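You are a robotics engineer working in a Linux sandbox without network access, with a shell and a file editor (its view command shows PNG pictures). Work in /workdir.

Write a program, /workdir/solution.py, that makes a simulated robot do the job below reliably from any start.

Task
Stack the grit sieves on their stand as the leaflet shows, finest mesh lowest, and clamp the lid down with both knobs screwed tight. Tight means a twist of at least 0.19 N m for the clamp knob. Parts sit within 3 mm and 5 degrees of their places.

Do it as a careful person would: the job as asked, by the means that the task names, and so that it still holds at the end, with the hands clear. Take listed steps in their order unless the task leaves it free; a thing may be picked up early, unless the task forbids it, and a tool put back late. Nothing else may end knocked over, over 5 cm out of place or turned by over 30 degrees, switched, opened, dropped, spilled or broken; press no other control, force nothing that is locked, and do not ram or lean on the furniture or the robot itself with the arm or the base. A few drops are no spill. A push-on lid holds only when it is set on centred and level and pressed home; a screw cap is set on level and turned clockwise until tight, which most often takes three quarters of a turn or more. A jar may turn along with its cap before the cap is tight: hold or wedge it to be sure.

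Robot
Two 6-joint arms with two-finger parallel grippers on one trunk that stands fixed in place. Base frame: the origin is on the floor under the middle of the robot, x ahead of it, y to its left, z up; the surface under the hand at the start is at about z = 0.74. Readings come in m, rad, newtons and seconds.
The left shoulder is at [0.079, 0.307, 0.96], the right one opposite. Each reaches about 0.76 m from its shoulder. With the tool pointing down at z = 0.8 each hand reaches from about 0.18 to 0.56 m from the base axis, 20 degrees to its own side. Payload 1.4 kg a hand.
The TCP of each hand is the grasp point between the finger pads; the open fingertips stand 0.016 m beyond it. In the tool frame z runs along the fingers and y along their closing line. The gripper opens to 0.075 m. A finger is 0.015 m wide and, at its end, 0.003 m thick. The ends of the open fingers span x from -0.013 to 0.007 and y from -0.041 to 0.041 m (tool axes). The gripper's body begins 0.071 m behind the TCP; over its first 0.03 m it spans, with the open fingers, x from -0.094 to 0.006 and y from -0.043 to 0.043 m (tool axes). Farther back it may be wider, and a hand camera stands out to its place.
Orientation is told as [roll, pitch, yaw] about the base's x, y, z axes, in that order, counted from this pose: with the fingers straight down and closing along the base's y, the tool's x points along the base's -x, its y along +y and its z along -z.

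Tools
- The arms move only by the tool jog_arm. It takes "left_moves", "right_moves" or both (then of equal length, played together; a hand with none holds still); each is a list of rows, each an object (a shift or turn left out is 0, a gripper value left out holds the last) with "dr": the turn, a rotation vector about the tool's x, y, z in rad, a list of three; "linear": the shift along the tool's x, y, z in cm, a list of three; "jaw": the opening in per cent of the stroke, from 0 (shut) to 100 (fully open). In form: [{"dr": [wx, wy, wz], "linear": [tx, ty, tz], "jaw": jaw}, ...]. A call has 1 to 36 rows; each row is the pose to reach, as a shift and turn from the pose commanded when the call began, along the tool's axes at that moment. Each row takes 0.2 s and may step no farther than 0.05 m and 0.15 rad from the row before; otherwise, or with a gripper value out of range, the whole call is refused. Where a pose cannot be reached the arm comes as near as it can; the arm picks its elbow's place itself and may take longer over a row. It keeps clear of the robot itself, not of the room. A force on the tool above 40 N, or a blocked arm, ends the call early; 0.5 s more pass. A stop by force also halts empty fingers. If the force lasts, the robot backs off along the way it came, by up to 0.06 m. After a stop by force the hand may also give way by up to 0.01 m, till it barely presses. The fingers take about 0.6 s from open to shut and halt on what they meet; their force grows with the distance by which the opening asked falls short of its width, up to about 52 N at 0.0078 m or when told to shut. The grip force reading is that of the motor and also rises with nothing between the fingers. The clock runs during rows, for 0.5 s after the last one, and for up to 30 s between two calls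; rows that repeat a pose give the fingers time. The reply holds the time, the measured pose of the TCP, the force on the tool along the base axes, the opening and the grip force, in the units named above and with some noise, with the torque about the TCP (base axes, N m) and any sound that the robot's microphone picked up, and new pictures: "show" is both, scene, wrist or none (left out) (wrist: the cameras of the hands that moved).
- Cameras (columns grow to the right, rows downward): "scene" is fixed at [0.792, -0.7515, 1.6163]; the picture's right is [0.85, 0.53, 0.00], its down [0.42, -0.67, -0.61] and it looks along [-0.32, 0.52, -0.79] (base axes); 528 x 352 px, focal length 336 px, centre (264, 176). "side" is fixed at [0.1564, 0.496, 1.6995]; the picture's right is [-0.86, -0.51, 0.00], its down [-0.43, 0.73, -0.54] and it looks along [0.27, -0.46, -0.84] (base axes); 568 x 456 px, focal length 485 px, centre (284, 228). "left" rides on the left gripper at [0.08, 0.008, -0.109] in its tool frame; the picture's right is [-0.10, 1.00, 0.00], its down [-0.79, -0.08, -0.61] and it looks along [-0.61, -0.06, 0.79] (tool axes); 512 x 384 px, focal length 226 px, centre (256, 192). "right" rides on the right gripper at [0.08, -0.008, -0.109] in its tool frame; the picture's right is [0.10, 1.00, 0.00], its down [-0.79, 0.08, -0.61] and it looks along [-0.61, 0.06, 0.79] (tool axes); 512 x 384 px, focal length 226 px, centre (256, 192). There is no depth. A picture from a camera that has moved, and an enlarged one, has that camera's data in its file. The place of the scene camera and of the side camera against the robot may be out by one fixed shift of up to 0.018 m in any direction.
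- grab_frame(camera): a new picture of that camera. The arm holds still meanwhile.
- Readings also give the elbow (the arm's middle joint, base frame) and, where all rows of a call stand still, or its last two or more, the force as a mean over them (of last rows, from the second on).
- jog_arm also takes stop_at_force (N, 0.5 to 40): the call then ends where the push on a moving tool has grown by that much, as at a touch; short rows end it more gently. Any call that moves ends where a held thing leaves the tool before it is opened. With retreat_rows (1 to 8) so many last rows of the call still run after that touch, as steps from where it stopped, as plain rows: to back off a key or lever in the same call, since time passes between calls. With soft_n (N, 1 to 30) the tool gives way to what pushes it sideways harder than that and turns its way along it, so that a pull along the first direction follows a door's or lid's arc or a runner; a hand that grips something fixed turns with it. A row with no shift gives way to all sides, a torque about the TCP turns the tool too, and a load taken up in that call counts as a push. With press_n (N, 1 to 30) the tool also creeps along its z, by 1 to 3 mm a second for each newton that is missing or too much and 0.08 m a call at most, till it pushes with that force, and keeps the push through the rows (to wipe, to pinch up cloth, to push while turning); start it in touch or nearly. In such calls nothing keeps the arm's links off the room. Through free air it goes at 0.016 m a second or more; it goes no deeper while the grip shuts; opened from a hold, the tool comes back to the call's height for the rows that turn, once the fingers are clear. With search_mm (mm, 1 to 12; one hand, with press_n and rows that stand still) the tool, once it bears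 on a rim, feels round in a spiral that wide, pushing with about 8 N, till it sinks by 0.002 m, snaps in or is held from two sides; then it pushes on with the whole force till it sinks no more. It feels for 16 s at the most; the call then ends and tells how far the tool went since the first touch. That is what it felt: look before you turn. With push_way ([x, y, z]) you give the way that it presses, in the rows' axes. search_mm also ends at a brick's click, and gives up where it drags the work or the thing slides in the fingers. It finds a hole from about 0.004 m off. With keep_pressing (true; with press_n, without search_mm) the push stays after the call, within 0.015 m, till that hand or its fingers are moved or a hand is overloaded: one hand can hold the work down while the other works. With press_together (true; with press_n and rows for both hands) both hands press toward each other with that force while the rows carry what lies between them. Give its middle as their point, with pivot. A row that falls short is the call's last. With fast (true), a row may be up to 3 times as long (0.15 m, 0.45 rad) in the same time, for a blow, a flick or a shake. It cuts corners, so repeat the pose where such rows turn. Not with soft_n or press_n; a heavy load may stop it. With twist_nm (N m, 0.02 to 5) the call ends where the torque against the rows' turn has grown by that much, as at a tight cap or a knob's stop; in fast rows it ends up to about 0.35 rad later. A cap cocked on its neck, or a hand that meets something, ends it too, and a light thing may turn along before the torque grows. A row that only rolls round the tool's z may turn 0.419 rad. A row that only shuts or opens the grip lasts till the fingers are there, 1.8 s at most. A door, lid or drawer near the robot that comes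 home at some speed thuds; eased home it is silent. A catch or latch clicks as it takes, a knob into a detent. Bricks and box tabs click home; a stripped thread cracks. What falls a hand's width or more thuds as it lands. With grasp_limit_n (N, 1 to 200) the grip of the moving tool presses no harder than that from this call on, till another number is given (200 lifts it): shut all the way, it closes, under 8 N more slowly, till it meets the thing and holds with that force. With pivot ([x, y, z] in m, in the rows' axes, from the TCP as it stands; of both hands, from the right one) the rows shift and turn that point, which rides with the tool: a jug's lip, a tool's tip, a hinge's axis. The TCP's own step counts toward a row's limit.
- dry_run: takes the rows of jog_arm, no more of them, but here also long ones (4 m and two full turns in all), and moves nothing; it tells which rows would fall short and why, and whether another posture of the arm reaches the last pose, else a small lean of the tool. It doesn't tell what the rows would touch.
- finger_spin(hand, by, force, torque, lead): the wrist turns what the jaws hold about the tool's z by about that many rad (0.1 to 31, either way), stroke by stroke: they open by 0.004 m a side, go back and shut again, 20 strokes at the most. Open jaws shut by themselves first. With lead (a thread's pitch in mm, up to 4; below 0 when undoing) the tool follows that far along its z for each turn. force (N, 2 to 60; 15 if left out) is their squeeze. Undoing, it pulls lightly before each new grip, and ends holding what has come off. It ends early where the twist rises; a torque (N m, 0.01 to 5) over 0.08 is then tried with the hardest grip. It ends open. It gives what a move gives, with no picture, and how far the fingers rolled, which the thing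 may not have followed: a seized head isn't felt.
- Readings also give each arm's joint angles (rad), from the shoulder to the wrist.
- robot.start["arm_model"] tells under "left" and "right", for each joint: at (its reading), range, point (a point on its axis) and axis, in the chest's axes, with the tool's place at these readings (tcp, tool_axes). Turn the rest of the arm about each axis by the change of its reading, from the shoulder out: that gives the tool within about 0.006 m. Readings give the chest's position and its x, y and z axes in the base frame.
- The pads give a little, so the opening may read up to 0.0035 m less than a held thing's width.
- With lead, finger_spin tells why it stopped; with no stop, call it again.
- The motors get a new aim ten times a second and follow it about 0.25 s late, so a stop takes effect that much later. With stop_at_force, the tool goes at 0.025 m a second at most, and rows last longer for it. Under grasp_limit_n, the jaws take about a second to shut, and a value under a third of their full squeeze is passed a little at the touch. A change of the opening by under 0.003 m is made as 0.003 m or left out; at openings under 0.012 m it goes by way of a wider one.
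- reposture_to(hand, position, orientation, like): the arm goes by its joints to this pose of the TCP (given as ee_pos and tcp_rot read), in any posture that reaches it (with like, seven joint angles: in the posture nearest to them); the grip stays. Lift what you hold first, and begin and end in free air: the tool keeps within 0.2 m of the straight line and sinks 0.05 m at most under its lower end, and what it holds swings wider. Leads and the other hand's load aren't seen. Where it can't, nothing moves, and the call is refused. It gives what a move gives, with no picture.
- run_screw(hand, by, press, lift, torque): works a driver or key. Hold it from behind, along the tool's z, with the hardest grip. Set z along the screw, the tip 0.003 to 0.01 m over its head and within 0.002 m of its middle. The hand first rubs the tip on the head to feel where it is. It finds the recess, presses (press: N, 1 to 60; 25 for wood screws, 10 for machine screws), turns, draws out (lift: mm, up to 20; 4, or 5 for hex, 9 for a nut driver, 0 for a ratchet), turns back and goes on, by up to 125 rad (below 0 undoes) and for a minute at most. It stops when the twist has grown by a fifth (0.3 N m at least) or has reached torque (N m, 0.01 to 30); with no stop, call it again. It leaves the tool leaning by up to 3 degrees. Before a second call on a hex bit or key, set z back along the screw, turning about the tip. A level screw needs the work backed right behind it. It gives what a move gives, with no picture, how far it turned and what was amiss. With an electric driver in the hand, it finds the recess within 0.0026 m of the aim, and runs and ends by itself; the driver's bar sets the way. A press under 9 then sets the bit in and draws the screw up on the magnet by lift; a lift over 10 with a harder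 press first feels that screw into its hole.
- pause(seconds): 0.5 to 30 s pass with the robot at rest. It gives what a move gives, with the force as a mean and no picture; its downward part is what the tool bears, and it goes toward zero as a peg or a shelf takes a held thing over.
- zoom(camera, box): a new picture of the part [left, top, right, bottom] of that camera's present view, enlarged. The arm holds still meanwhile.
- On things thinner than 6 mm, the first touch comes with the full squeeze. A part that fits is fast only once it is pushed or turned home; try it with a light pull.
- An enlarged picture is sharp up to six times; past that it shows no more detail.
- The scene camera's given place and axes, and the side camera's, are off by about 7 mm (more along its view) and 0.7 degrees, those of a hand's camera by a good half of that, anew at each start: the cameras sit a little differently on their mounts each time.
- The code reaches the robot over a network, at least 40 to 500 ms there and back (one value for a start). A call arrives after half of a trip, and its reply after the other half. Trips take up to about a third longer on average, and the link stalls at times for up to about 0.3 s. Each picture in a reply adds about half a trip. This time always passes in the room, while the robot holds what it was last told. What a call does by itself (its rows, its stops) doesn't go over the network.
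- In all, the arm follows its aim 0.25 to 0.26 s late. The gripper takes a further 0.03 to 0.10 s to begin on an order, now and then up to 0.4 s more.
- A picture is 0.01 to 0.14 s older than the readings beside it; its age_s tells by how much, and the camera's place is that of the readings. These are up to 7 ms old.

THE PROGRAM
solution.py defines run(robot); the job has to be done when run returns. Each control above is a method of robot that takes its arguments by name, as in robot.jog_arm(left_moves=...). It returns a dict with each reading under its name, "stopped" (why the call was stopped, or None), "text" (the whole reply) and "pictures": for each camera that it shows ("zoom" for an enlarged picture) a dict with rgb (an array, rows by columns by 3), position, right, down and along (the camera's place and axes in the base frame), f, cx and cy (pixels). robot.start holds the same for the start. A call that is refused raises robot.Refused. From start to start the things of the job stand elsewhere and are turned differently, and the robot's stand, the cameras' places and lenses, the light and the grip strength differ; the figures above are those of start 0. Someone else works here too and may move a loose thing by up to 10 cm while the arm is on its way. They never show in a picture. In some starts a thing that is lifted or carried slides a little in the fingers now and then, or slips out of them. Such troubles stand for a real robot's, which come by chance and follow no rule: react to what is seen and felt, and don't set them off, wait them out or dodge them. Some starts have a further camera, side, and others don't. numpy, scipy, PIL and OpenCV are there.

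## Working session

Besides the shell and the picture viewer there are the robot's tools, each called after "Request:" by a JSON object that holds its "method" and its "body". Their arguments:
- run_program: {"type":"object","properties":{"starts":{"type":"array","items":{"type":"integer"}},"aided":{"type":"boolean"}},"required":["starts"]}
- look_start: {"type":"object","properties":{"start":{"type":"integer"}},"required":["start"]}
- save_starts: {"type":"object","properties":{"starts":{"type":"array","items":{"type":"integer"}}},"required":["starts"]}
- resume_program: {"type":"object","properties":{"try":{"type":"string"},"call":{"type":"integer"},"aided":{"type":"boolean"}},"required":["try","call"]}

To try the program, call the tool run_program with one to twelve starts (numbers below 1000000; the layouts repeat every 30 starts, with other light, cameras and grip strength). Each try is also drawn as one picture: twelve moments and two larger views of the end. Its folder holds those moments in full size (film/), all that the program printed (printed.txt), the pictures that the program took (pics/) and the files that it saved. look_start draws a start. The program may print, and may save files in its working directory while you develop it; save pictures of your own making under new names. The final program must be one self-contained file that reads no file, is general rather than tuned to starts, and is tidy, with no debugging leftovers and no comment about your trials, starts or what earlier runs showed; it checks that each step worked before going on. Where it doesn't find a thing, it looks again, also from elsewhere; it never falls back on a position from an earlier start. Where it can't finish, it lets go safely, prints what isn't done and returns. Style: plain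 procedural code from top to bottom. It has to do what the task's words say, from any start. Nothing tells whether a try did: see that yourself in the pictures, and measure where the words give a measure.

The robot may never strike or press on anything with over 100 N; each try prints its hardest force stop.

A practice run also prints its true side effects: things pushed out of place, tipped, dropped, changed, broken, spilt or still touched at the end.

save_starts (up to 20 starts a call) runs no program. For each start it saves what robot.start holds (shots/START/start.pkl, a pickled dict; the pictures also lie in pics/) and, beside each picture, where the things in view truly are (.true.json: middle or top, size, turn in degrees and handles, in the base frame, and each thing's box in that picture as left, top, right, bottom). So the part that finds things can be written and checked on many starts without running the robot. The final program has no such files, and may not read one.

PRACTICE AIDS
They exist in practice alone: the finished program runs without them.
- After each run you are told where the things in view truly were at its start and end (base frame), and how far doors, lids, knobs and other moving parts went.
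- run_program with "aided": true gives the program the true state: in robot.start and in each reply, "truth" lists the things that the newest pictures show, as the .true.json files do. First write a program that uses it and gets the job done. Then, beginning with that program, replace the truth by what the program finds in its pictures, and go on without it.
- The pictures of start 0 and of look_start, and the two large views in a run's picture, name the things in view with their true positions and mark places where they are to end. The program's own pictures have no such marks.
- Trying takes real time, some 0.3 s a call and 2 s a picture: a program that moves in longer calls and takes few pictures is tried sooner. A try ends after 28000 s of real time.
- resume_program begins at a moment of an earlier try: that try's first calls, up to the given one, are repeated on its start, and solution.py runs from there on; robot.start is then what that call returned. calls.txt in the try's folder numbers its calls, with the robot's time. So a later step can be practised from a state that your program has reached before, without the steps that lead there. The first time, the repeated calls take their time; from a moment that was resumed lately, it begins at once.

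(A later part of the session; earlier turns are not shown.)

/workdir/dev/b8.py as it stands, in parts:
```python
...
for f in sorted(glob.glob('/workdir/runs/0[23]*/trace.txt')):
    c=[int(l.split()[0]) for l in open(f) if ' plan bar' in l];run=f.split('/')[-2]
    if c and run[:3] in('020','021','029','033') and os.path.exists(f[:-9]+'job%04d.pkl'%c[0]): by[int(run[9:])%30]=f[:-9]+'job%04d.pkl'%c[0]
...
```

View /tmp/m.png

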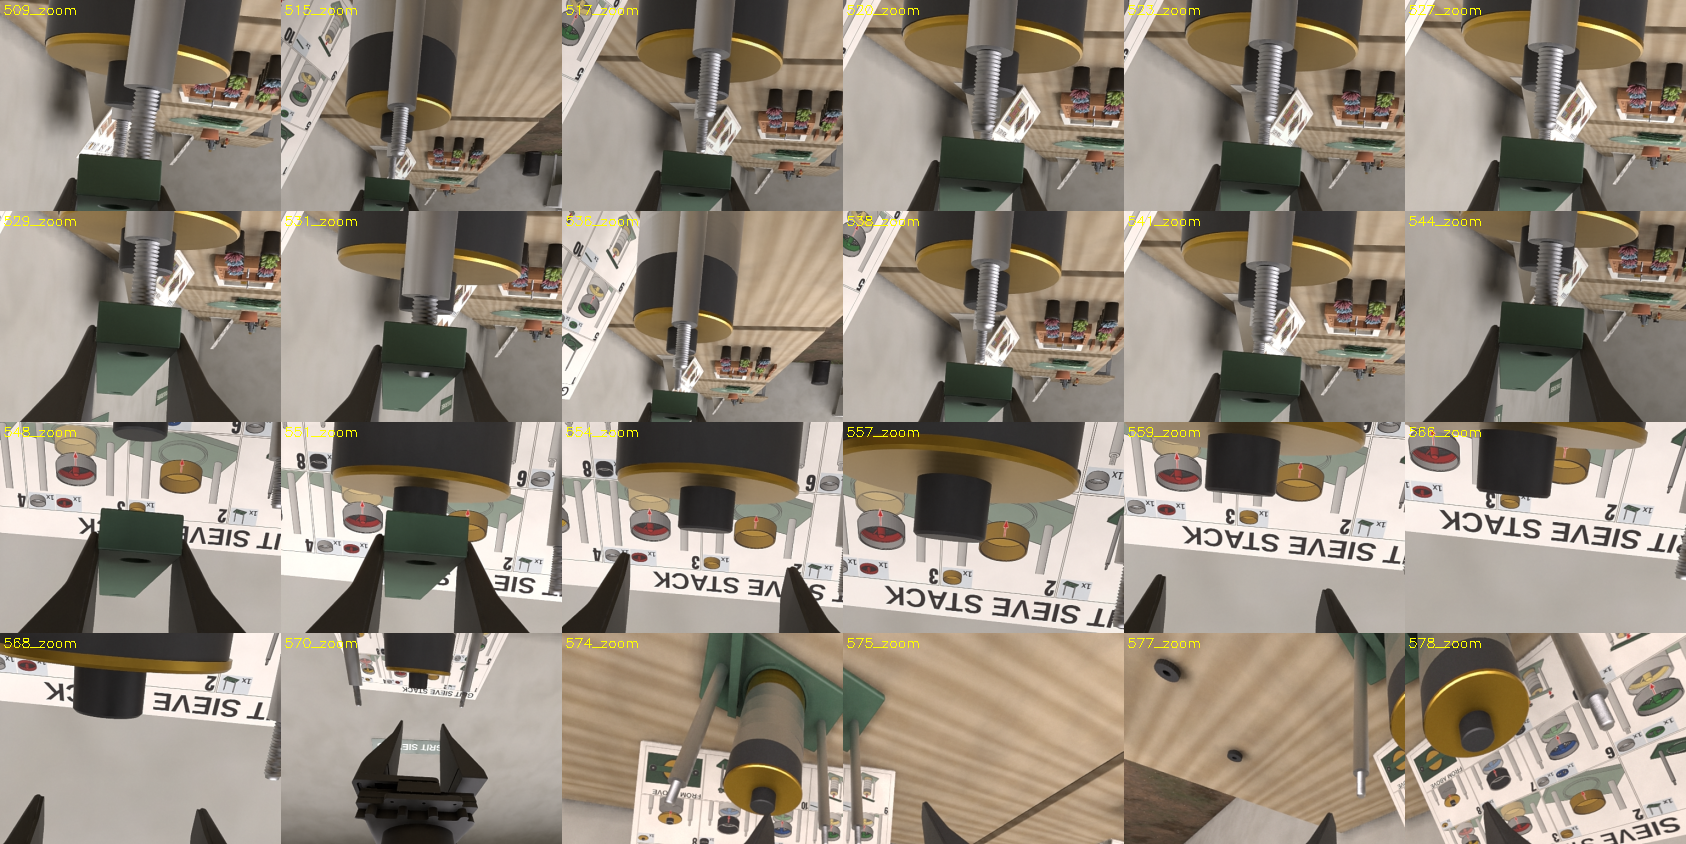

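```bash
cd /workdir/dev; for r in 021 023 024 025 026 027 029 030 031 032 033 034 035 037; do python st.py $r 2>/dev/null | awk '/^==/{n=$2} / bar /{c=gsub(/ d\[/," d["); print n, $1, $3, "downs", c}' ; done > /tmp/bars.txt; for d in ../runs/02[1-9]* ../runs/03*; do [ -f $d/trace.txt ] && grep " plan bar" $d/trace.txt | sed "s|^|$(basename $d) |" | sed -E 's/ plan bar//; s/ to \[.*//' ; done > /tmp/plans.txt; python - <<'EOF'
b={tuple(l.split()[:2]):l.split()[-1] for l in open('/tmp/bars.txt')}
rows=[]
for l in open('/tmp/plans.txt'):
    w=l.split();rows.append((int(w[0].split('start')[1])%30,l.strip(),b.get(tuple(w[:2]))))
for r in sorted(rows,key=lambda r:r[0]): print(r[0],r[1].replace('_start',':').replace('stops','s').replace('pitch','p').replace('right','r').replace('left','l'),'d',r[2])
EOF
```

```text
0 033:150 442 r s 0 ease 0.694 0.569 p 40.0 off [0.012 0] d 2
1 021:31 325 r s 0 ease 0.831 0.86 p 20.0 off [-0.006 0] d 2
1 024:121 350 r s 0 ease 0.831 0.86 p 20.0 off [-0.006 0] d 2
2 026:122 416 r s 1 ease 0.444 0.673 p 40.0 off [-0.068 0] d 1
2 026:122 434 l s 0 ease 0.587 0.548 p 70.0 off [-0.049 0] d 0
2 026:122 457 l s 1 ease 0.176 0.573 p 50.0 off [-0.094 0] d 0
2 026:122 462 r s 1 ease 0.233 0.717 p 45.0 off [-0.048 0] d 1
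2 026:122 481 l s 0 ease 0.587 0.548 p 70.0 off [-0.049 0] d 2
2 033:152 334 r s 1 ease 0.368 0.673 p 40.0 off [-0.068 0] d 1
2 033:152 352 l s 0 ease 0.588 0.549 p 70.0 off [-0.049 0] d 6
2 034:182 430 r s 1 ease 0.349 0.716 p 45.0 off [-0.048 0] d 1
2 034:182 450 l s 0 ease 0.587 0.548 p 70.0 off [-0.049 0] d 2
3 021:33 363 r s 0 ease 0.658 0.655 p 40.0 off [-0.068 0] d 2
3 022:63 269 r s 0 ease 0.557 0.578 p 35.0 off [-0.093 0] d None
3 022:63 369 r s 0 ease 0.655 0.655 p 40.0 off [-0.068 0] d None
4 021:34 363 r s 0 ease 0.814 0.843 p 20.0 off [-0.026 0] d 2
6 021:36 345 l s 0 ease 0.596 0.683 p 45.0 off [-0.008 0] d 2
6 022:66 262 l s 0 ease 0.427 0.706 p 45.0 off [-0.008 0] d None
7 026:127 369 l s 0 ease 0.552 0.68 p 40.0 off [-0.008 0] d 0
7 026:127 379 r s 0 ease 0.553 0.553 p 45.0 off [-0.048 0] d 2
8 034:158 419 r s 0 ease 0.595 0.543 p 40.0 off [-0.093 0] d 2
9 023:99 315 r s 1 ease 0.696 0.688 p 40.0 off [-0.068 0] d 0
9 026:129 363 r s 1 ease 0.696 0.666 p 40.0 off [-0.068 0] d 1
9 026:129 381 l s 0 ease 0.742 0.724 p 55.0 off [-0.009 0] d 2
9 034:159 375 r s 1 ease 0.696 0.653 p 40.0 off [-0.068 0] d 1
9 034:159 394 r s 0 ease 0.663 0.59 p 65.0 off [-0.049 0] d 5
9 034:159 534 l s 0 ease 0.781 0.56 p 50.0 off [-0.009 0] d 0
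9 034:159 548 r s 0 ease -0.204 0.0676 p 50.0 off [-0.094 0] d 0
9 034:159 561 r s 0 ease 0.241 0.515 p 65.0 off [-0.069 0] d 0
9 035:159 560 l s 0 ease 0.0188 -0.0225 p 35.0 off [-0.008 0] d 2
10 021:40 332 l s 0 ease 0.71 0.764 p 35.0 off [-0.048 0] d 2
10 022:70 134 l s 0 ease 0.598 0.713 p 30.0 off [0.033 0] d None
10 022:70 373 l s 0 ease 0.625 0.615 p 20.0 off [-0.091 0] d None
11 034:161 417 l s 0 ease 0.188 0.175 p 45.0 off [-0.008 0] d 2
11 037:221 409 l s 0 ease 0.193 0.19 p 45.0 off [-0.008 0] d 2
12 021:42 321 r s 0 ease 0.668 0.544 p 40.0 off [-0.068 0] d 2
13 021:43 325 l s 0 ease 0.424 0.313 p 45.0 off [0.012 0] d 2
13 022:73 225 l s 0 ease 0.203 0.302 p 45.0 off [0.012 0] d None
14 021:44 320 r s 0 ease 0.695 0.708 p 30.0 off [0.033 0] d 5
15 021:45 352 l s 1 ease 0.627 0.7 p 40.0 off [-0.068 0] d 1
15 021:45 371 l s 0 ease 0.558 0.461 p 80.0 off [-0.069 0] d 6
15 034:165 358 l s 1 ease 0.627 0.7 p 40.0 off [-0.068 0] d 1
15 034:165 378 l s 0 ease 0.558 0.461 p 80.0 off [-0.069 0] d 2
16 034:166 337 l s 0 ease -0.173 -0.0425 p 50.0 off [-0.009 0] d 1
16 034:166 357 l s 1 ease 0.766 0.836 p 30.0 off [-0.027 0] d 1
16 034:166 375 r s 0 ease 0.64 0.587 p 65.0 off [-0.049 0] d 2
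17 021:47 349 r s 0 ease 0.375 0.351 p 45.0 off [-0.093 0] d 2
17 034:167 325 r s 0 ease 0.379 0.332 p 45.0 off [-0.093 0] d 2
18 021:48 354 l s 1 ease 0.753 0.752 p 40.0 off [-0.048 0] d 1
18 021:48 373 r s 0 ease 0.57 0.53 p 70.0 off [-0.049 0] d 2
18 026:138 360 l s 1 ease 0.753 0.751 p 40.0 off [-0.048 0] d 0
18 026:138 368 r s 1 ease 0.771 0.804 p 50.0 off [-0.009 0] d 0
18 026:138 373 l s 1 ease 0.761 0.752 p 40.0 off [-0.048 0] d 0
18 026:138 387 r s 0 ease 0.648 0.53 p 70.0 off [-0.049 0] d 0
18 026:138 396 l s 1 ease 0.714 0.71 p 35.0 off [-0.068 0] d 0
18 026:138 401 l s 1 ease 0.713 0.71 p 35.0 off [-0.068 0] d 1
18 026:138 418 r s 0 ease 0.57 0.53 p 70.0 off [-0.049 0] d 2
18 034:168 357 l s 1 ease 0.753 0.752 p 40.0 off [-0.048 0] d 1
18 034:168 377 r s 0 ease 0.57 0.53 p 70.0 off [-0.049 0] d 2
19 022:79 175 r s 0 ease 0.82 0.89 p 20.0 off [-0.006 0] d None
19 022:79 394 r s 0 ease 0.779 0.845 p 30.0 off [-0.027 0] d None
19 026:139 359 r s 0 ease 0.82 0.89 p 20.0 off [-0.006 0] d 2
19 034:169 361 r s 0 ease 0.82 0.89 p 20.0 off [-0.006 0] d 4
20 033:140 417 r s 0 ease 0.759 0.896 p 20.0 off [-0.026 0] d 2
21 033:141 386 l s 0 ease 0.832 0.859 p 15.0 off [-0.005 0] d 2
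22 033:142 363 r s 0 ease 0.82 0.842 p 25.0 off [-0.027 0] d 2
23 033:143 336 r s 0 ease 0.813 0.794 p 35.0 off [-0.008 0] d 2
24 033:144 348 l s 1 ease 0.759 0.86 p 25.0 off [-0.007 0] d 0
24 033:144 351 l s 0 ease 0.478 0.25 p 45.0 off [0.012 0] d 2
24 034:174 331 l s 0 ease 0.493 0.257 p 45.0 off [0.012 0] d 2
25 033:145 355 l s 0 ease 0.32 0.288 p 30.0 off [0.078 0] d 0
25 034:175 363 l s 1 ease 0.738 0.834 p 30.0 off [-0.027 0] d 1
25 034:175 383 r s 0 ease 0.637 0.608 p 65.0 off [-0.049 0] d 2
26 033:146 332 r s 0 ease 0.781 0.89 p 15.0 off [-0.025 0] d 2
27 033:147 326 r s 0 ease 0.744 0.731 p 40.0 off [-0.048 0] d 2
28 029:28 350 r s 1 ease 0.835 0.842 p 30.0 off [-0.027 0] d 1
28 029:28 368 l s 0 ease 0.655 0.645 p 60.0 off [-0.049 0] d 2
28 033:148 468 r s 1 ease 0.835 0.842 p 30.0 off [-0.027 0] d 1
28 033:148 493 l s 0 ease 0.655 0.644 p 60.0 off [-0.049 0] d 7
28 033:148 637 l s 0 ease 0.54 0.434 p 55.0 off [-0.094 0] d 8
28 033:148 810 l s 0 ease 0.331 0.452 p 60.0 off [-0.009 0] d 2
29 033:149 335 l s 0 ease 0.5 0.299 p 45.0 off [0.012 0] d 2
```

```bash
cd /workdir/runs/038_start227/pics; python - <<'EOF'
import cv2,numpy as np
ims=[]
for n in (408,414,417,443,445,460,462,527,531):
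    im=cv2.imread(f'{n}_zoom.png');print(im.shape);im=cv2.resize(im,(560,420),interpolation=cv2.INTER_AREA);im=np.uint8(255*(im/255)**.7);cv2.putText(im,str(n),(3,14),0,.5,(0,255,255),1);ims.append(im)
cv2.imwrite('/tmp/m.png',np.vstack([np.hstack(ims[i:i+3]) for i in (0,3,6)]))
EOF
cat 414_zoom.json; cat /workdir/dev/src/30_vision.py
```

```text
(384, 512, 3)
(384, 512, 3)
(384, 512, 3)
(384, 512, 3)
(384, 512, 3)
(384, 512, 3)
(384, 512, 3)
(384, 512, 3)
(384, 512, 3)
{"position": [0.4512, -0.0817, 1.0326], "right": [-0.9886, 0.1292, -0.0762], "down": [-0.0571, 0.1462, 0.9876], "along": [0.1387, 0.9808, -0.1372], "f": 708.2, "cx": 241.9, "cy": 323.9, "age_s": 0.021}

# ---------------------------------------------------------------- fitting a shape to a picture

def blocked(shape, points, eye):
    """Which of the points the shape hides from the eye (all in the shape's frame)."""
    ray = eye - points
    ray /= np.linalg.norm(ray, axis=1)[:, None]
    hit = np.zeros(len(points), bool)
    with np.errstate(all='ignore'):
        for solid in shape.solids:
            p = points - solid.at
            a, b, c = (ray[:, :2] ** 2).sum(1), (p[:, :2] * ray[:, :2]).sum(1), (p[:, :2] ** 2).sum(1)
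            for (r0, z0), (r1, z1) in zip(solid.profile, np.roll(solid.profile, -1, 0)):
                if z0 == z1:
                    t = (z0 - p[:, 2]) / ray[:, 2]
                    r = np.sqrt(a * t * t + 2 * b * t + c)
                    hit |= (t > 4e-4) & (r > min(r0, r1)) & (r < max(r0, r1))
                elif r0 or r1:
                    k = (r1 - r0) / (z1 - z0)
                    m, n = r0 + k * (p[:, 2] - z0), k * ray[:, 2]
                    qa, qb, qc = a - n * n, b - m * n, c - m * m
                    root = np.sqrt(qb * qb - qa * qc)
                    for t in ((-qb - root) / qa, (-qb + root) / qa):
                        z = p[:, 2] + t * ray[:, 2]
                        hit |= (t > 4e-4) & (z > min(z0, z1)) & (z < max(z0, z1))
        if shape.box is not None:
            t = (shape.box[:, None] - points) / ray
            hit |= t.max(0).min(1) > np.maximum(t.min(0).max(1), 0) + 4e-4
    return hit


def outline(shape, eye, spacing):
    """Points and directions of the edges of a shape that are seen from the eye; short edges get extra points."""
    points, ways, lines = [], [], list(shape.lines)
    for solid in shape.solids:
        e = eye - solid.at
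        for (r, z), (r1, z1) in zip(solid.profile, np.roll(solid.profile, -1, 0)):
            if r > 0:
                ring = circle(r, z, max(24, int(2 * np.pi * r / spacing)))
                points.append(solid.at + ring)
                ways.append(np.cross(UP, ring) / r)
            if r == r1 and z1 > z and 0 < r < np.hypot(*e[:2]):
                for a in np.arctan2(e[1], e[0]) + np.array([-1, 1]) * np.arccos(r / np.hypot(*e[:2])):
                    foot = solid.at + [r * np.cos(a), r * np.sin(a), z]
                    lines.append((foot, foot + UP * (z1 - z)))
    for a, b in lines:
        length = np.linalg.norm(b - a)
        count = max(2, int(min(length, np.sqrt(0.03 * length)) / spacing))
        points.append(a + np.outer((np.arange(count) + 0.5) / count, b - a))
        ways.append(np.tile((b - a) / length, (count, 1)))
    points, ways = np.vstack(points), np.vstack(ways)
    seen = ~blocked(shape, points, eye)
    return points[seen], ways[seen]


def pixels(view, points):
    """Picture coordinates of points given in the camera's frame."""
    return points[..., :2] / np.maximum(points[..., 2:], 1e-3) * view.f + view.centre


def sample(image, uv):
    uv = uv.astype(np.float32)
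    return cv2.remap(image, uv[..., 0], uv[..., 1], cv2.INTER_LINEAR, borderMode=cv2.BORDER_CONSTANT)


def gradients(rgb):
    """Colour gradients against the local brightness."""
    smooth = cv2.GaussianBlur(rgb, (0, 0), 0.7)
    level = cv2.GaussianBlur(smooth, (0, 0), 8) + 25
    return [cv2.Scharr(smooth, cv2.CV_32F, i, 1 - i) / 32 / level for i in (1, 0)]


def edge_field(gx, gy, grain):
    """Thin edges as vectors of twice their angle, so that dark-to-light equals light-to-dark."""
    xx, yy, xy = (gx * gx).sum(2), (gy * gy).sum(2), (gx * gy).sum(2)
    size, angle = xx + yy, 0.5 * np.arctan2(2 * xy, xx - yy)
    grid = np.dstack(np.meshgrid(np.arange(gx.shape[1]), np.arange(gx.shape[0])))
    step = np.dstack([np.cos(angle), np.sin(angle)])
    crest = (size >= sample(size, grid + step)) & (size >= sample(size, grid - step))
    return (np.dstack([xx - yy, 2 * xy]) * (crest / (size + (5 * grain) ** 2))[..., None]).astype(np.float32)


def grain_of(gx, gy):
    return float(np.clip(np.sqrt(np.percentile((gx * gx + gy * gy).sum(2), 35)), 0.003, 0.02))


def make_view(picture, eye):
    """A picture made ready for fitting; `eye` is the camera's pose on the tool."""
    rgb = np.asarray(picture['rgb'], np.float32)
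    gx, gy = gradients(rgb)
    grain = grain_of(gx, gy)
    return Record(rgb=rgb, f=picture['f'], centre=np.array([picture['cx'], picture['cy']]) - 0.5, gx=gx, gy=gy, grain=grain,
                  eye=eye, field=edge_field(gx, gy, grain), free=np.pad(np.ones(np.array(rgb.shape[:2]) - 4, np.float32), 2))


def hide_gripper(view, opening):
    """Mark the gripper's own pixels as not free."""
    tip = [(x, y, 16) for x in (-8, 5) for y in (0, 2.6)]
    waist = [(x, y, -12) for x in (-30, 5.2) for y in (0, 7.2)]
    root = [(x, y, -58) for x in (-70, 5.2) for y in (0, 27)]
    rail = [(x, y, z) for x in (-94, 8) for y in (-46, 46) for z in (-55, -100)]
    pieces = [(np.array(piece) / 1000 + [0, opening / 2, 0]) * [1, s, 1] for piece in (tip + waist, waist + root) for s in (-1, 1)]
    pad = 0.0015 * np.vstack([np.eye(3), -np.eye(3)])
    for piece in pieces + [np.array(rail) / 1000]:
        uv = pixels(view, carry(inv(view.eye), (piece[:, None] + pad).reshape(-1, 3)))
        cv2.fillConvexPoly(view.free, cv2.convexHull(np.round(uv).astype(np.int32)), 0)


def in_sight(view, points, covers):
    """Which points of the camera's frame are in the picture and not behind the gripper or a (shape, pose) of `covers`."""
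    uv = pixels(view, points)
    before_gripper = (carry(view.eye, points)[:, 0] > 0.008) & (uv > 2).all(1) & (uv + 3 < view.free.shape[::-1]).all(1)
    keep = (points[:, 2] > 0.03) & (before_gripper | (sample(view.free, uv[None])[0] > 0.99))
    for shape, T in covers:
        keep &= ~blocked(shape, carry(inv(T), points), inv(T)[:3, 3])
    return keep


def seen_edges(view, shape, T, covers):
    """Visible edge points of a shape at T in the camera's frame, their picture normals, and their share of all."""
    eye = inv(T)[:3, 3]
    points, ways = outline(shape, eye, 4 * np.linalg.norm(eye - shape.middle) / view.f)
    points, ways = carry(T, points), ways @ T[:3, :3].T
    if shape is SHAPES['bar']:
        # Seen along its length, many of its points fall on the same few pixels; they count once.
        first = np.sort(np.unique(pixels(view, points) // 4, axis=0, return_index=True)[1])
        points, ways = points[first], ways[first]
    keep = in_sight(view, points, covers)
    along = pixels(view, points + 1e-4 * ways) - pixels(view, points)
    normals = along[:, ::-1] * [1, -1] / np.maximum(np.linalg.norm(along, axis=1), 1e-9)[:, None]
    return points[keep], normals[keep], keep.mean()


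def slopes(view, points, normals, pivot):
    """How many pixels each edge moves across itself for a shift and for a turn about the pivot."""
    slope = np.c_[normals, -(normals * points[:, :2]).sum(1) / points[:, 2]] * view.f / points[:, 2:]
    return np.c_[slope, np.cross(points - pivot, slope)]


def sweep(view, points, normals, steps, pivot, blur):
    """How well the edge points match the picture after each step of shift and turn."""
    pick = np.linspace(0, len(points) - 1, min(len(points), 200)).astype(int)
    nx, ny = normals[pick].T
    points = (points[pick] - pivot) @ expm(-steps[:, 3:]) + (pivot + steps[:, None, :3])
    found = sample(cv2.GaussianBlur(view.field * view.free[..., None], (0, 0), blur) * (2.5 * blur), pixels(view, points))
    return np.clip(found[..., 0] * (nx * nx - ny * ny) + found[..., 1] * 2 * nx * ny, -0.3, 0.9).mean(1)


def crests(view, uv, normals, reach):
    """Offsets and strengths of the picture's edges across each model edge."""
    steps = np.arange(-reach, reach + 0.1, 0.5)
    line = uv[:, None] + normals[:, None] * steps[None, :, None]
    along = normals[:, None, ::-1] * [1, -1]
    gx, gy = (sum(sample(g, line + k * along) for k in (-1.5, 0, 1.5)) / 3 for g in (view.gx, view.gy))
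    nx, ny = normals[:, 0, None, None], normals[:, 1, None, None]
    across, aslant = np.linalg.norm(gx * nx + gy * ny, axis=2), np.linalg.norm(gx * ny - gy * nx, axis=2)
    a, b, c = across[:, :-2], across[:, 1:-1], across[:, 2:]
    around = (np.roll(across, 5, 1) + np.roll(across, -5, 1))[:, 1:-1] / 2
    power = np.maximum(b - 1.5 * aslant[:, 1:-1] - 0.4 * np.minimum(around, b), 0)
    strength = ((b > a) & (b >= c)) * power ** 2 / (power ** 2 + (2.5 * view.grain) ** 2)
    offset = steps[1:-1] + 0.25 * np.clip((a - c) / np.minimum(a - 2 * b + c, -1e-9), -2, 2)
    best = np.argsort(-strength, axis=1)[:, :6]
    return np.take_along_axis(offset, best, 1), np.take_along_axis(strength, best, 1)


def refine(view, shape, T, guess, prior, covers):
    """Pull the shape's edges onto the picture's, from T; `prior` weighs the distance from `guess`."""
    for reach, widths, tries in ((9, (1.2, 0.9, 0.7), 60), (4, (0.8, 0.6, 0.5, 0.5), 1)):
        points, normals, share = seen_edges(view, shape, T, covers)
        if len(points) < 15:
            return None
        offset, strength = crests(view, pixels(view, points), normals, reach)
        pivot = carry(T, shape.middle)
        J = slopes(view, points, normals, pivot)
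        bias = np.r_[pivot - carry(guess, shape.middle), logm(T[:3, :3] @ guess[:3, :3].T)]
        spread = np.linalg.cholesky(inv(J.T @ J / len(J) / 1.3 ** 2 + prior))
        steps = np.random.default_rng(1).normal(size=(tries, 6)) @ spread.T
        steps[0] = 0
        for i, width in enumerate(np.repeat(widths, 3)):
            miss = offset[None] - (steps @ J.T)[..., None]
            vote = strength * np.exp(-0.5 * (miss / width) ** 2)
            score = vote.max(2).mean(1)
            merit = score - 0.004 * (((bias + steps) @ prior) * (bias + steps)).sum(1)
            if i in (3, 6):
                keep = np.argsort(-merit)[:8]
                steps, miss, vote = steps[keep], miss[keep], vote[keep]
            vote *= min(1.0, 60 / len(J)) / width ** 2 / (vote.sum(2, keepdims=True) + 0.15)
            info = (J.T[None] * vote.sum(2)[:, None]) @ J
            pull = (vote * miss).sum(2) @ J - (bias + steps) @ prior
            steps = steps + np.linalg.solve(info + prior, pull[..., None])[..., 0]
        best = np.argmax(merit)
        T = nudged(T, steps[best], pivot)
    return Record(T=T, score=score[best], merit=merit[best], info=info[best], share=share, f=view.f)


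def locate(view, shape, guess, across, along, turn, covers=(), slides=np.zeros((0, 6))):
    """The best fit of a shape near its guessed pose in the camera's frame, or None.

    The guess is good to `across` and `along` the line of sight and to the angle `turn`. Three `slides`, each a shift
    and a turn about the shape's middle, tell in what further ways it may be off.
    """
    points, normals, _ = seen_edges(view, shape, guess, covers)
    if len(points) < 15:
        return None
    middle = carry(guess, shape.middle)
    ray = middle / np.linalg.norm(middle)
    right = np.cross([0, 1, 0], ray) / np.hypot(ray[0], ray[2])
    ways = np.vstack([slides, block_diag([across * right, across * np.cross(ray, right), along * ray], turn * np.eye(3))])
    reach = np.percentile(abs(slopes(view, points, normals, middle) @ ways[:3].T), 90, axis=0) + 0.1
    spacing = max(2, np.cbrt(np.prod(5 * reach + 2) / 12000))
    grid = np.stack(np.meshgrid(*[np.arange(-int(2.5 / s), int(2.5 / s) + 1) * s for s in np.maximum(spacing / reach, 0.1)],
                                indexing='ij'), -1)
    steps = grid.reshape(-1, 3) @ ways[:3]
    match = sweep(view, points, normals, steps, middle, 0.7 * spacing).reshape(grid.shape[:3])
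    tops = np.flatnonzero((match == ndimage.maximum_filter(match, 3)) & (match >= 0.6 * match.max()))
    fits = [refine(view, shape, nudged(guess, steps[i], middle), guess, inv(ways.T @ ways), covers)
            for i in tops[np.argsort(-match.ravel()[tops])[:3]]]
    return max(filter(None, fits), key=lambda fit: fit.merit, default=None)
```

View /tmp/m.png

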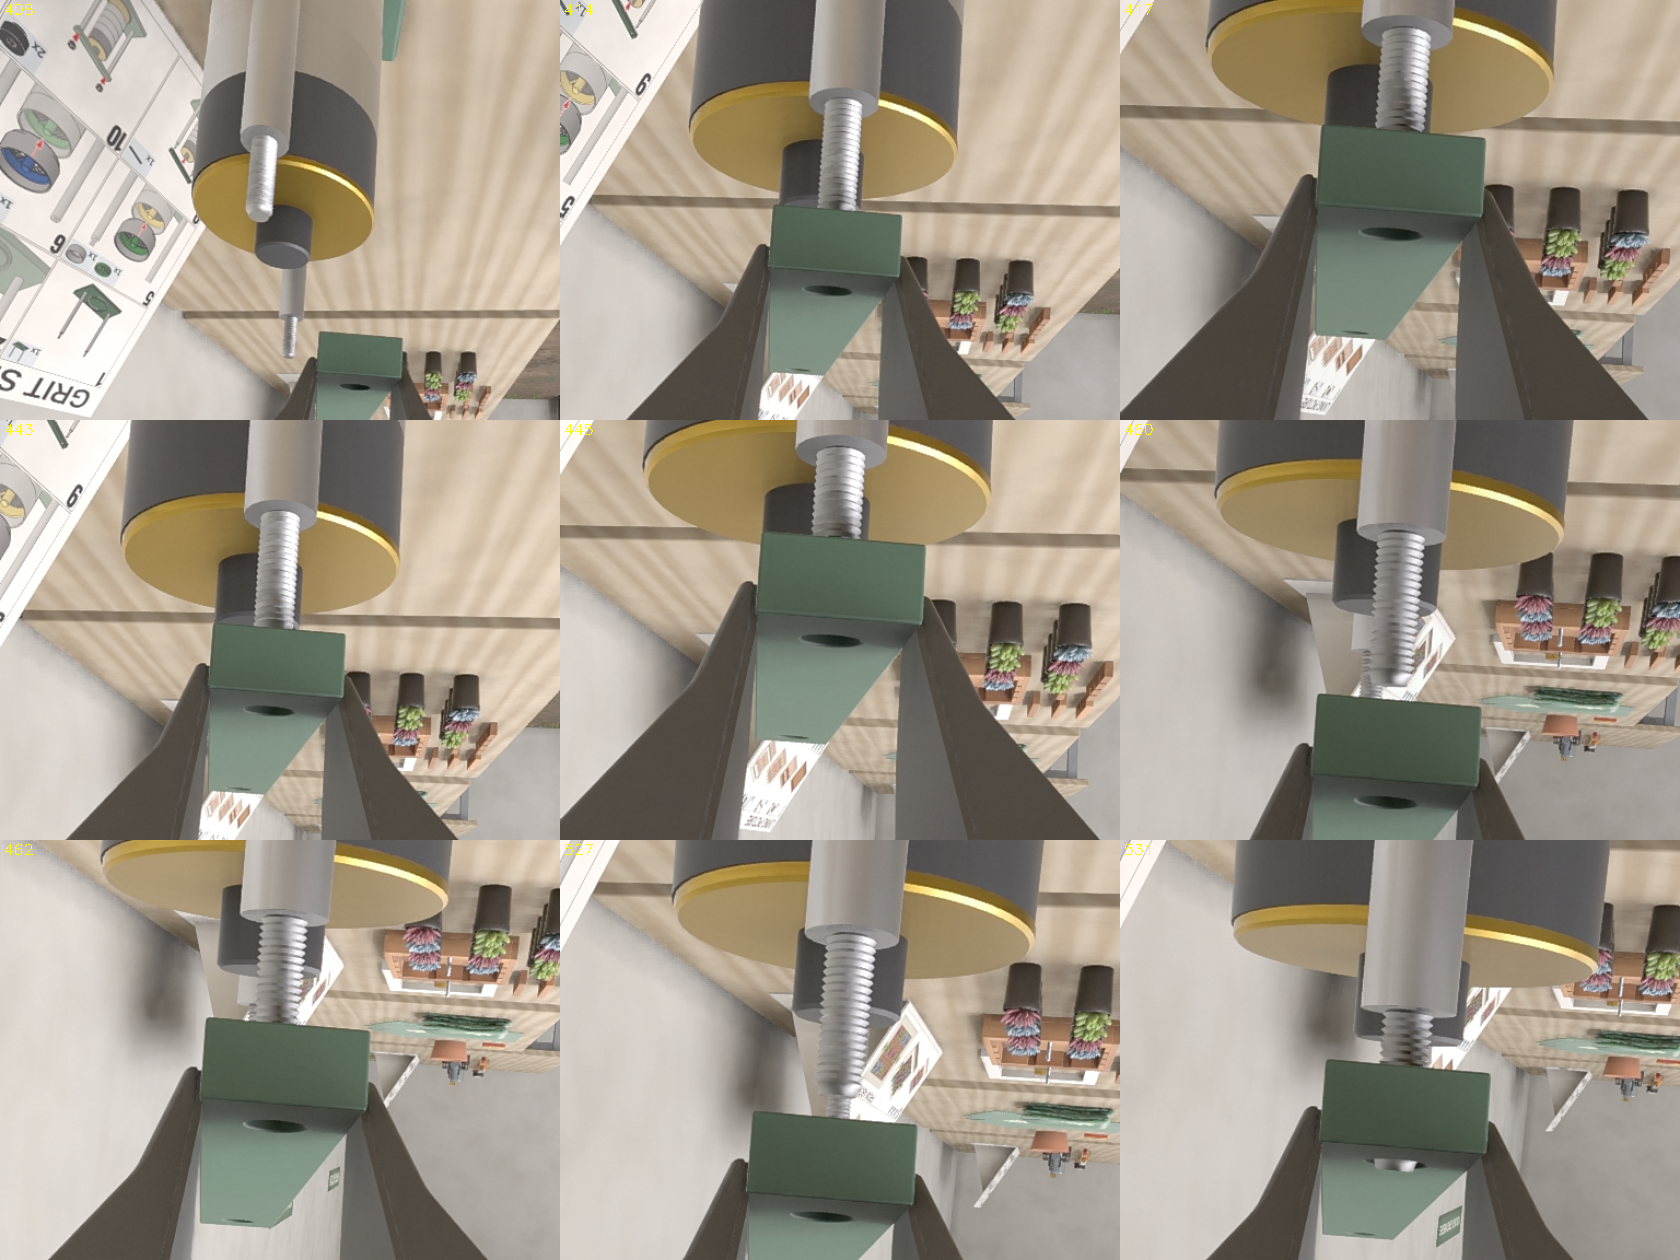

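```bash
cd /workdir/dev; cat lib.py; cat src/40_find.py | sed -n '1,400p' | grep -n "^def " ; sed -n '/^def camera_of/,/^def gather/p' src/40_find.py | head -120; ls ../shots | tr '\n' ' '; cat g3.py | head -40
```

```text
import sys,pickle,glob,os,time
sys.path.insert(0,'/workdir/dev')
for _f in sorted(glob.glob('/workdir/dev/src/*.py')):
    exec(compile(open(_f).read(),_f,'exec'))
from logs import load
from truth import layout
np.set_printoptions(precision=4,suppress=True,linewidth=170)
NAME={'sieve stand':'stand','catch pan':'pan','sieve frame':'frame','filling collar':'collar','sieve lid':'lid','clamp bar':'bar','clamp knob':'knob'}
for c in ('red','yellow','green','blue'): NAME[c+' mesh insert']=c+' insert'
def truth_parts(tr):
    return [(NAME[t['name']],upright(*t['centre'][:2],t['foot_top_z'][0],np.radians(t['yaw']))) for t in tr if t['name'] in NAME]
def overlay(view,items,k=1,mask=True):
    im=cv2.resize(view.rgb[:,:,::-1].astype(np.uint8),None,fx=k,fy=k,interpolation=cv2.INTER_CUBIC)
    if mask:
        cs,_=cv2.findContours(cv2.resize((view.free<.5).astype(np.uint8),None,fx=k,fy=k),cv2.RETR_LIST,cv2.CHAIN_APPROX_NONE)
        cv2.drawContours(im,cs,-1,(255,0,255),1)
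    for shape,T,col,*cov in items:
        uv=pixels(view,seen_edges(view,shape,T,cov[0] if cov else ())[0])
        for a in (uv+.5)*k-.5: cv2.circle(im,tuple(np.round(a*16).astype(int)),10,col,-1,cv2.LINE_AA,4)
    return im
def grid_save(ims,nc,path='/tmp/m.png'):
    ims=list(ims)
    while len(ims)%nc: ims.append(ims[0]*0)
    cv2.imwrite(path,np.vstack([np.hstack(ims[i:i+nc]) for i in range(0,len(ims),nc)]))
def sights(run):
    """yields (record, view, covers) of a run's traced sights"""
    L=load(run);at,S=pickle.load(open(f'/workdir/runs/{run}/sights.pkl','rb'))
    for s in S:
        s=Record(**s)
        def view(s=s):
            v=make_view(L[s.call-at][2]['pictures']['zoom'],s.eye);hide_gripper(v,s.width+.002*bool(s.held));return v
        s.view=view;s.cov=[(SHAPES[k],T) for k,T in s.covers]
        yield s
def raw(run):
    """log (no pixels) and sights of a run; truth(call) gives the newest truth list"""
    L=pickle.load(open(f'/workdir/runs/{run}/log.pkl','rb'));at,S=pickle.load(open(f'/workdir/runs/{run}/sights.pkl','rb'))
    def truth(call,name,near):
        for c in range(call-at,-1,-1):
            ts=[t for t in L[c][2].get('truth') or [] if NAME.get(t['name'])==name]
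            if ts:
                t=min(ts,key=lambda t:np.linalg.norm(np.r_[t['centre'][:2],t['foot_top_z'][0]]-near));return np.r_[t['centre'][:2],t['foot_top_z'][0]],t
    return L,[Record(**s) for s in S],truth
15:def shape_of(name):
19:def tint(rgb):
24:def colour_gap(colour, name):
30:def is_wood(colour):
34:def colour_miss(view, name, T):
43:def looks_like(view, name, fit):
48:def from_above(view, camera, height):
55:def circle_spots(view, camera, height, radius, band):
68:def find_round(view, wanted):
90:def find_flat(views, name):
124:def new_spot(name, T):
128:def on_table(T):
132:def facing(thing, T, heading):
141:def move_spot(job, thing, T):
151:def add_sighting(job, shot, name, fit, spot=None):
161:def camera_of(shot):
165:def calibrate(job, scales=(4, 3)):
208:def gather(job, names, radius):
def camera_of(shot):
    return camera_poses(shot.arm, shot.q, shot.play, shot.arm.error)


def calibrate(job, scales=(4, 3)):
    """Fit the arms' errors and the spots of the things to all sightings; `scales` tell what counts as an outlier."""
    used = [s for s in job.sightings if s.spot]
    if not used:
        return
    spots = list({id(s.spot): s.spot for s in used}.values())
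    owner = np.array([[spot is s.spot for spot in spots].index(True) for s in used])
    hand = np.array([s.arm is job.arms[1] for s in used], int)
    q, play, seen, weight = (np.array([getattr(s, key) for s in used]) for key in ('q', 'play', 'T', 'weight'))
    middle = np.array([np.r_[shape_of(s.name).middle, 1] for s in used])[..., None]
    axes = np.array([UP if shape_of(s.name).round else (0.5, 0.5, 0.5) for s in used])

    def misses(errors, places):
        cameras = np.empty_like(seen)
        for i, arm in enumerate(job.arms):
            cameras[hand == i] = camera_poses(arm, q[hand == i], play[hand == i], errors[i])
        T = inv(cameras) @ pose(rot(2, places[owner, 3]), places[owner, :3])
        turn = np.cross(seen[:, :3, :3], T[:, :3, :3], axis=1) @ axes[..., None]
        return (weight @ np.concatenate([((T - seen) @ middle)[:, :3], turn], 1))[..., 0]

    errors = np.array([arm.error for arm in job.arms])
    places = np.array([(*spot.T[:3, 3], yaw_of(spot.T)) for spot in spots])
    expected = np.r_[USUAL_ERROR, USUAL_ERROR, np.ravel([(*place[:2], spot.z, place[3]) for spot, place in zip(spots, places)])]
    prior = np.r_[ERROR_SD, ERROR_SD, np.ravel([(1, 1, 0.0002 if spot.z == TABLE else 0.001, 1) for spot in spots])] ** -2.0
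    rows = np.arange(len(used))
    for scale in scales:
        miss = misses(errors, places)
        J = np.zeros((len(used), 6, len(prior)))
        for k in range(18):
            J[rows, :, 18 * hand + k] = (misses(errors + 1e-6 * np.eye(18)[k], places) - miss) / 1e-6
        for k in range(4):
            J[rows, :, 36 + 4 * owner + k] = (misses(errors, places + 1e-6 * np.eye(4)[k]) - miss) / 1e-6
        trust = 1 / np.sqrt(1 + (miss ** 2).sum(1) / scale ** 2)
        J, miss = (J * trust[:, None, None]).reshape(-1, len(prior)), (miss * trust[:, None]).ravel()
        state = np.r_[errors.ravel(), places.ravel()]
        state -= np.linalg.solve(J.T @ J + np.diag(prior), J.T @ miss + prior * (state - expected))
        errors, places = state[:36].reshape(2, 18), state[36:].reshape(-1, 4)
    for arm, error in zip(job.arms, errors):
        arm.error = error
    for spot, place in zip(spots, places):
        spot.T = upright(*place)


def gather(job, names, radius):
0 1 10 11 12 13 14 15 16 17 18 19 2 3 4 5 6 7 8 9 exec(open('g1.py').read().split("E=[d")[0])
D=[d for d in D if d['w']>.07]
for d in D: d['w']=0.075
V=np.array([[5,2,15],[5.3,6.3,-13.7],[5,21,-50],[-8,0,16],[-28,0,-10],[5,0,16]])
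SEG=[(0,1),(1,2),(3,4),(5,3),(5,0)]
cam={k:np.zeros(6) for k in keys}
def place(d,c): return d['X']@inv(pose(expm(c[3:]/1000),c[:3]/1000)) if 0 else pose(expm(-c[3:]/1000),np.zeros(3))@shifted(d['X'],-d['X'][:3,:3]@c[:3]/1000)
def pts(V,d,c):
    out=[];ways=[]
    for s in(-1,1):
        for a,b in SEG:
            if d['w']<.01 and a>=3: continue
            n=20 if a in(0,1,3) else 3
            t=np.linspace(.12,.88,n)[:,None]
            P=(V[a]*(1-t)+V[b]*t)*[1,s,1]/1000+[0,s*d['w']/2,0]
            out.append(P);ways.append(np.tile((V[b]-V[a])*[1,s,1]/1e6,(n,1)))
    T=place(d,c);P=np.vstack(out);W=np.vstack(ways)
    uv=pixels(d['v'],carry(T,P));al=pixels(d['v'],carry(T,P+W))-uv
    return uv,al[:,::-1]*[1,-1]/np.linalg.norm(al,axis=1)[:,None]
for k in keys:
    best=[]
    for d in D:
        if d['key']==k:
            g=cv2.GaussianBlur(np.hypot(np.linalg.norm(d['v']['gx'],axis=2),np.linalg.norm(d['v']['gy'],axis=2)),(0,0),2);d['g']=g
    G=np.stack(np.meshgrid(np.arange(-8,9,1.5),np.arange(-8,9,1.),np.arange(-18,19,2.)),-1).reshape(-1,3)
    sc=0
    for d in D:
        if d['key']==k:
            P=np.vstack([(V[a]*(1-t)+V[b]*t)*[1,s,1]/1000+[0,s*d['w']/2,0] for s in(-1,1) for a,b in SEG[:2] for t in np.linspace(0,1,12)])
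            sc=sc+np.sqrt(sample(d['g'],pixels(d['v'],carry(d['X'],P[None]-G[:,None]/1000)))).mean(1)
    cam[k][:3]=G[np.argmax(sc)]
for it,reach in enumerate((14,10,6,4,3,3)):
    for d in D:
        uv,n=pts(V,d,cam[d['key']]);off,st=crests(d['v'],uv,n,reach)
        d['t']=uv+n*off[:,:1];d['n']=n;d['ok']=(st[:,0]>.8)&(uv>3).all(1)&(uv<[508,380]).all(1)
    V0=V.copy()
    def R(x):
        V=x[:18].reshape(6,3);C=x[18:].reshape(-1,6);r=[]
        for d in D: r.append((((pts(V,d,C[keys.index(d['key'])])[0]-d['t'])*d['n']).sum(1)*d['ok'])/.6)
        return np.r_[np.concatenate(r),(C/[3,3,8,6,6,6]).ravel(),(V-V0).ravel()/3,(V[[0,5],2]-16)*10,V[3:,1]*10,(V[5,0]-V[0,0])*10,(V[3,2]-16)*3,(V[4,2]+10)*10,(V[:3,0]-5)*2]
```

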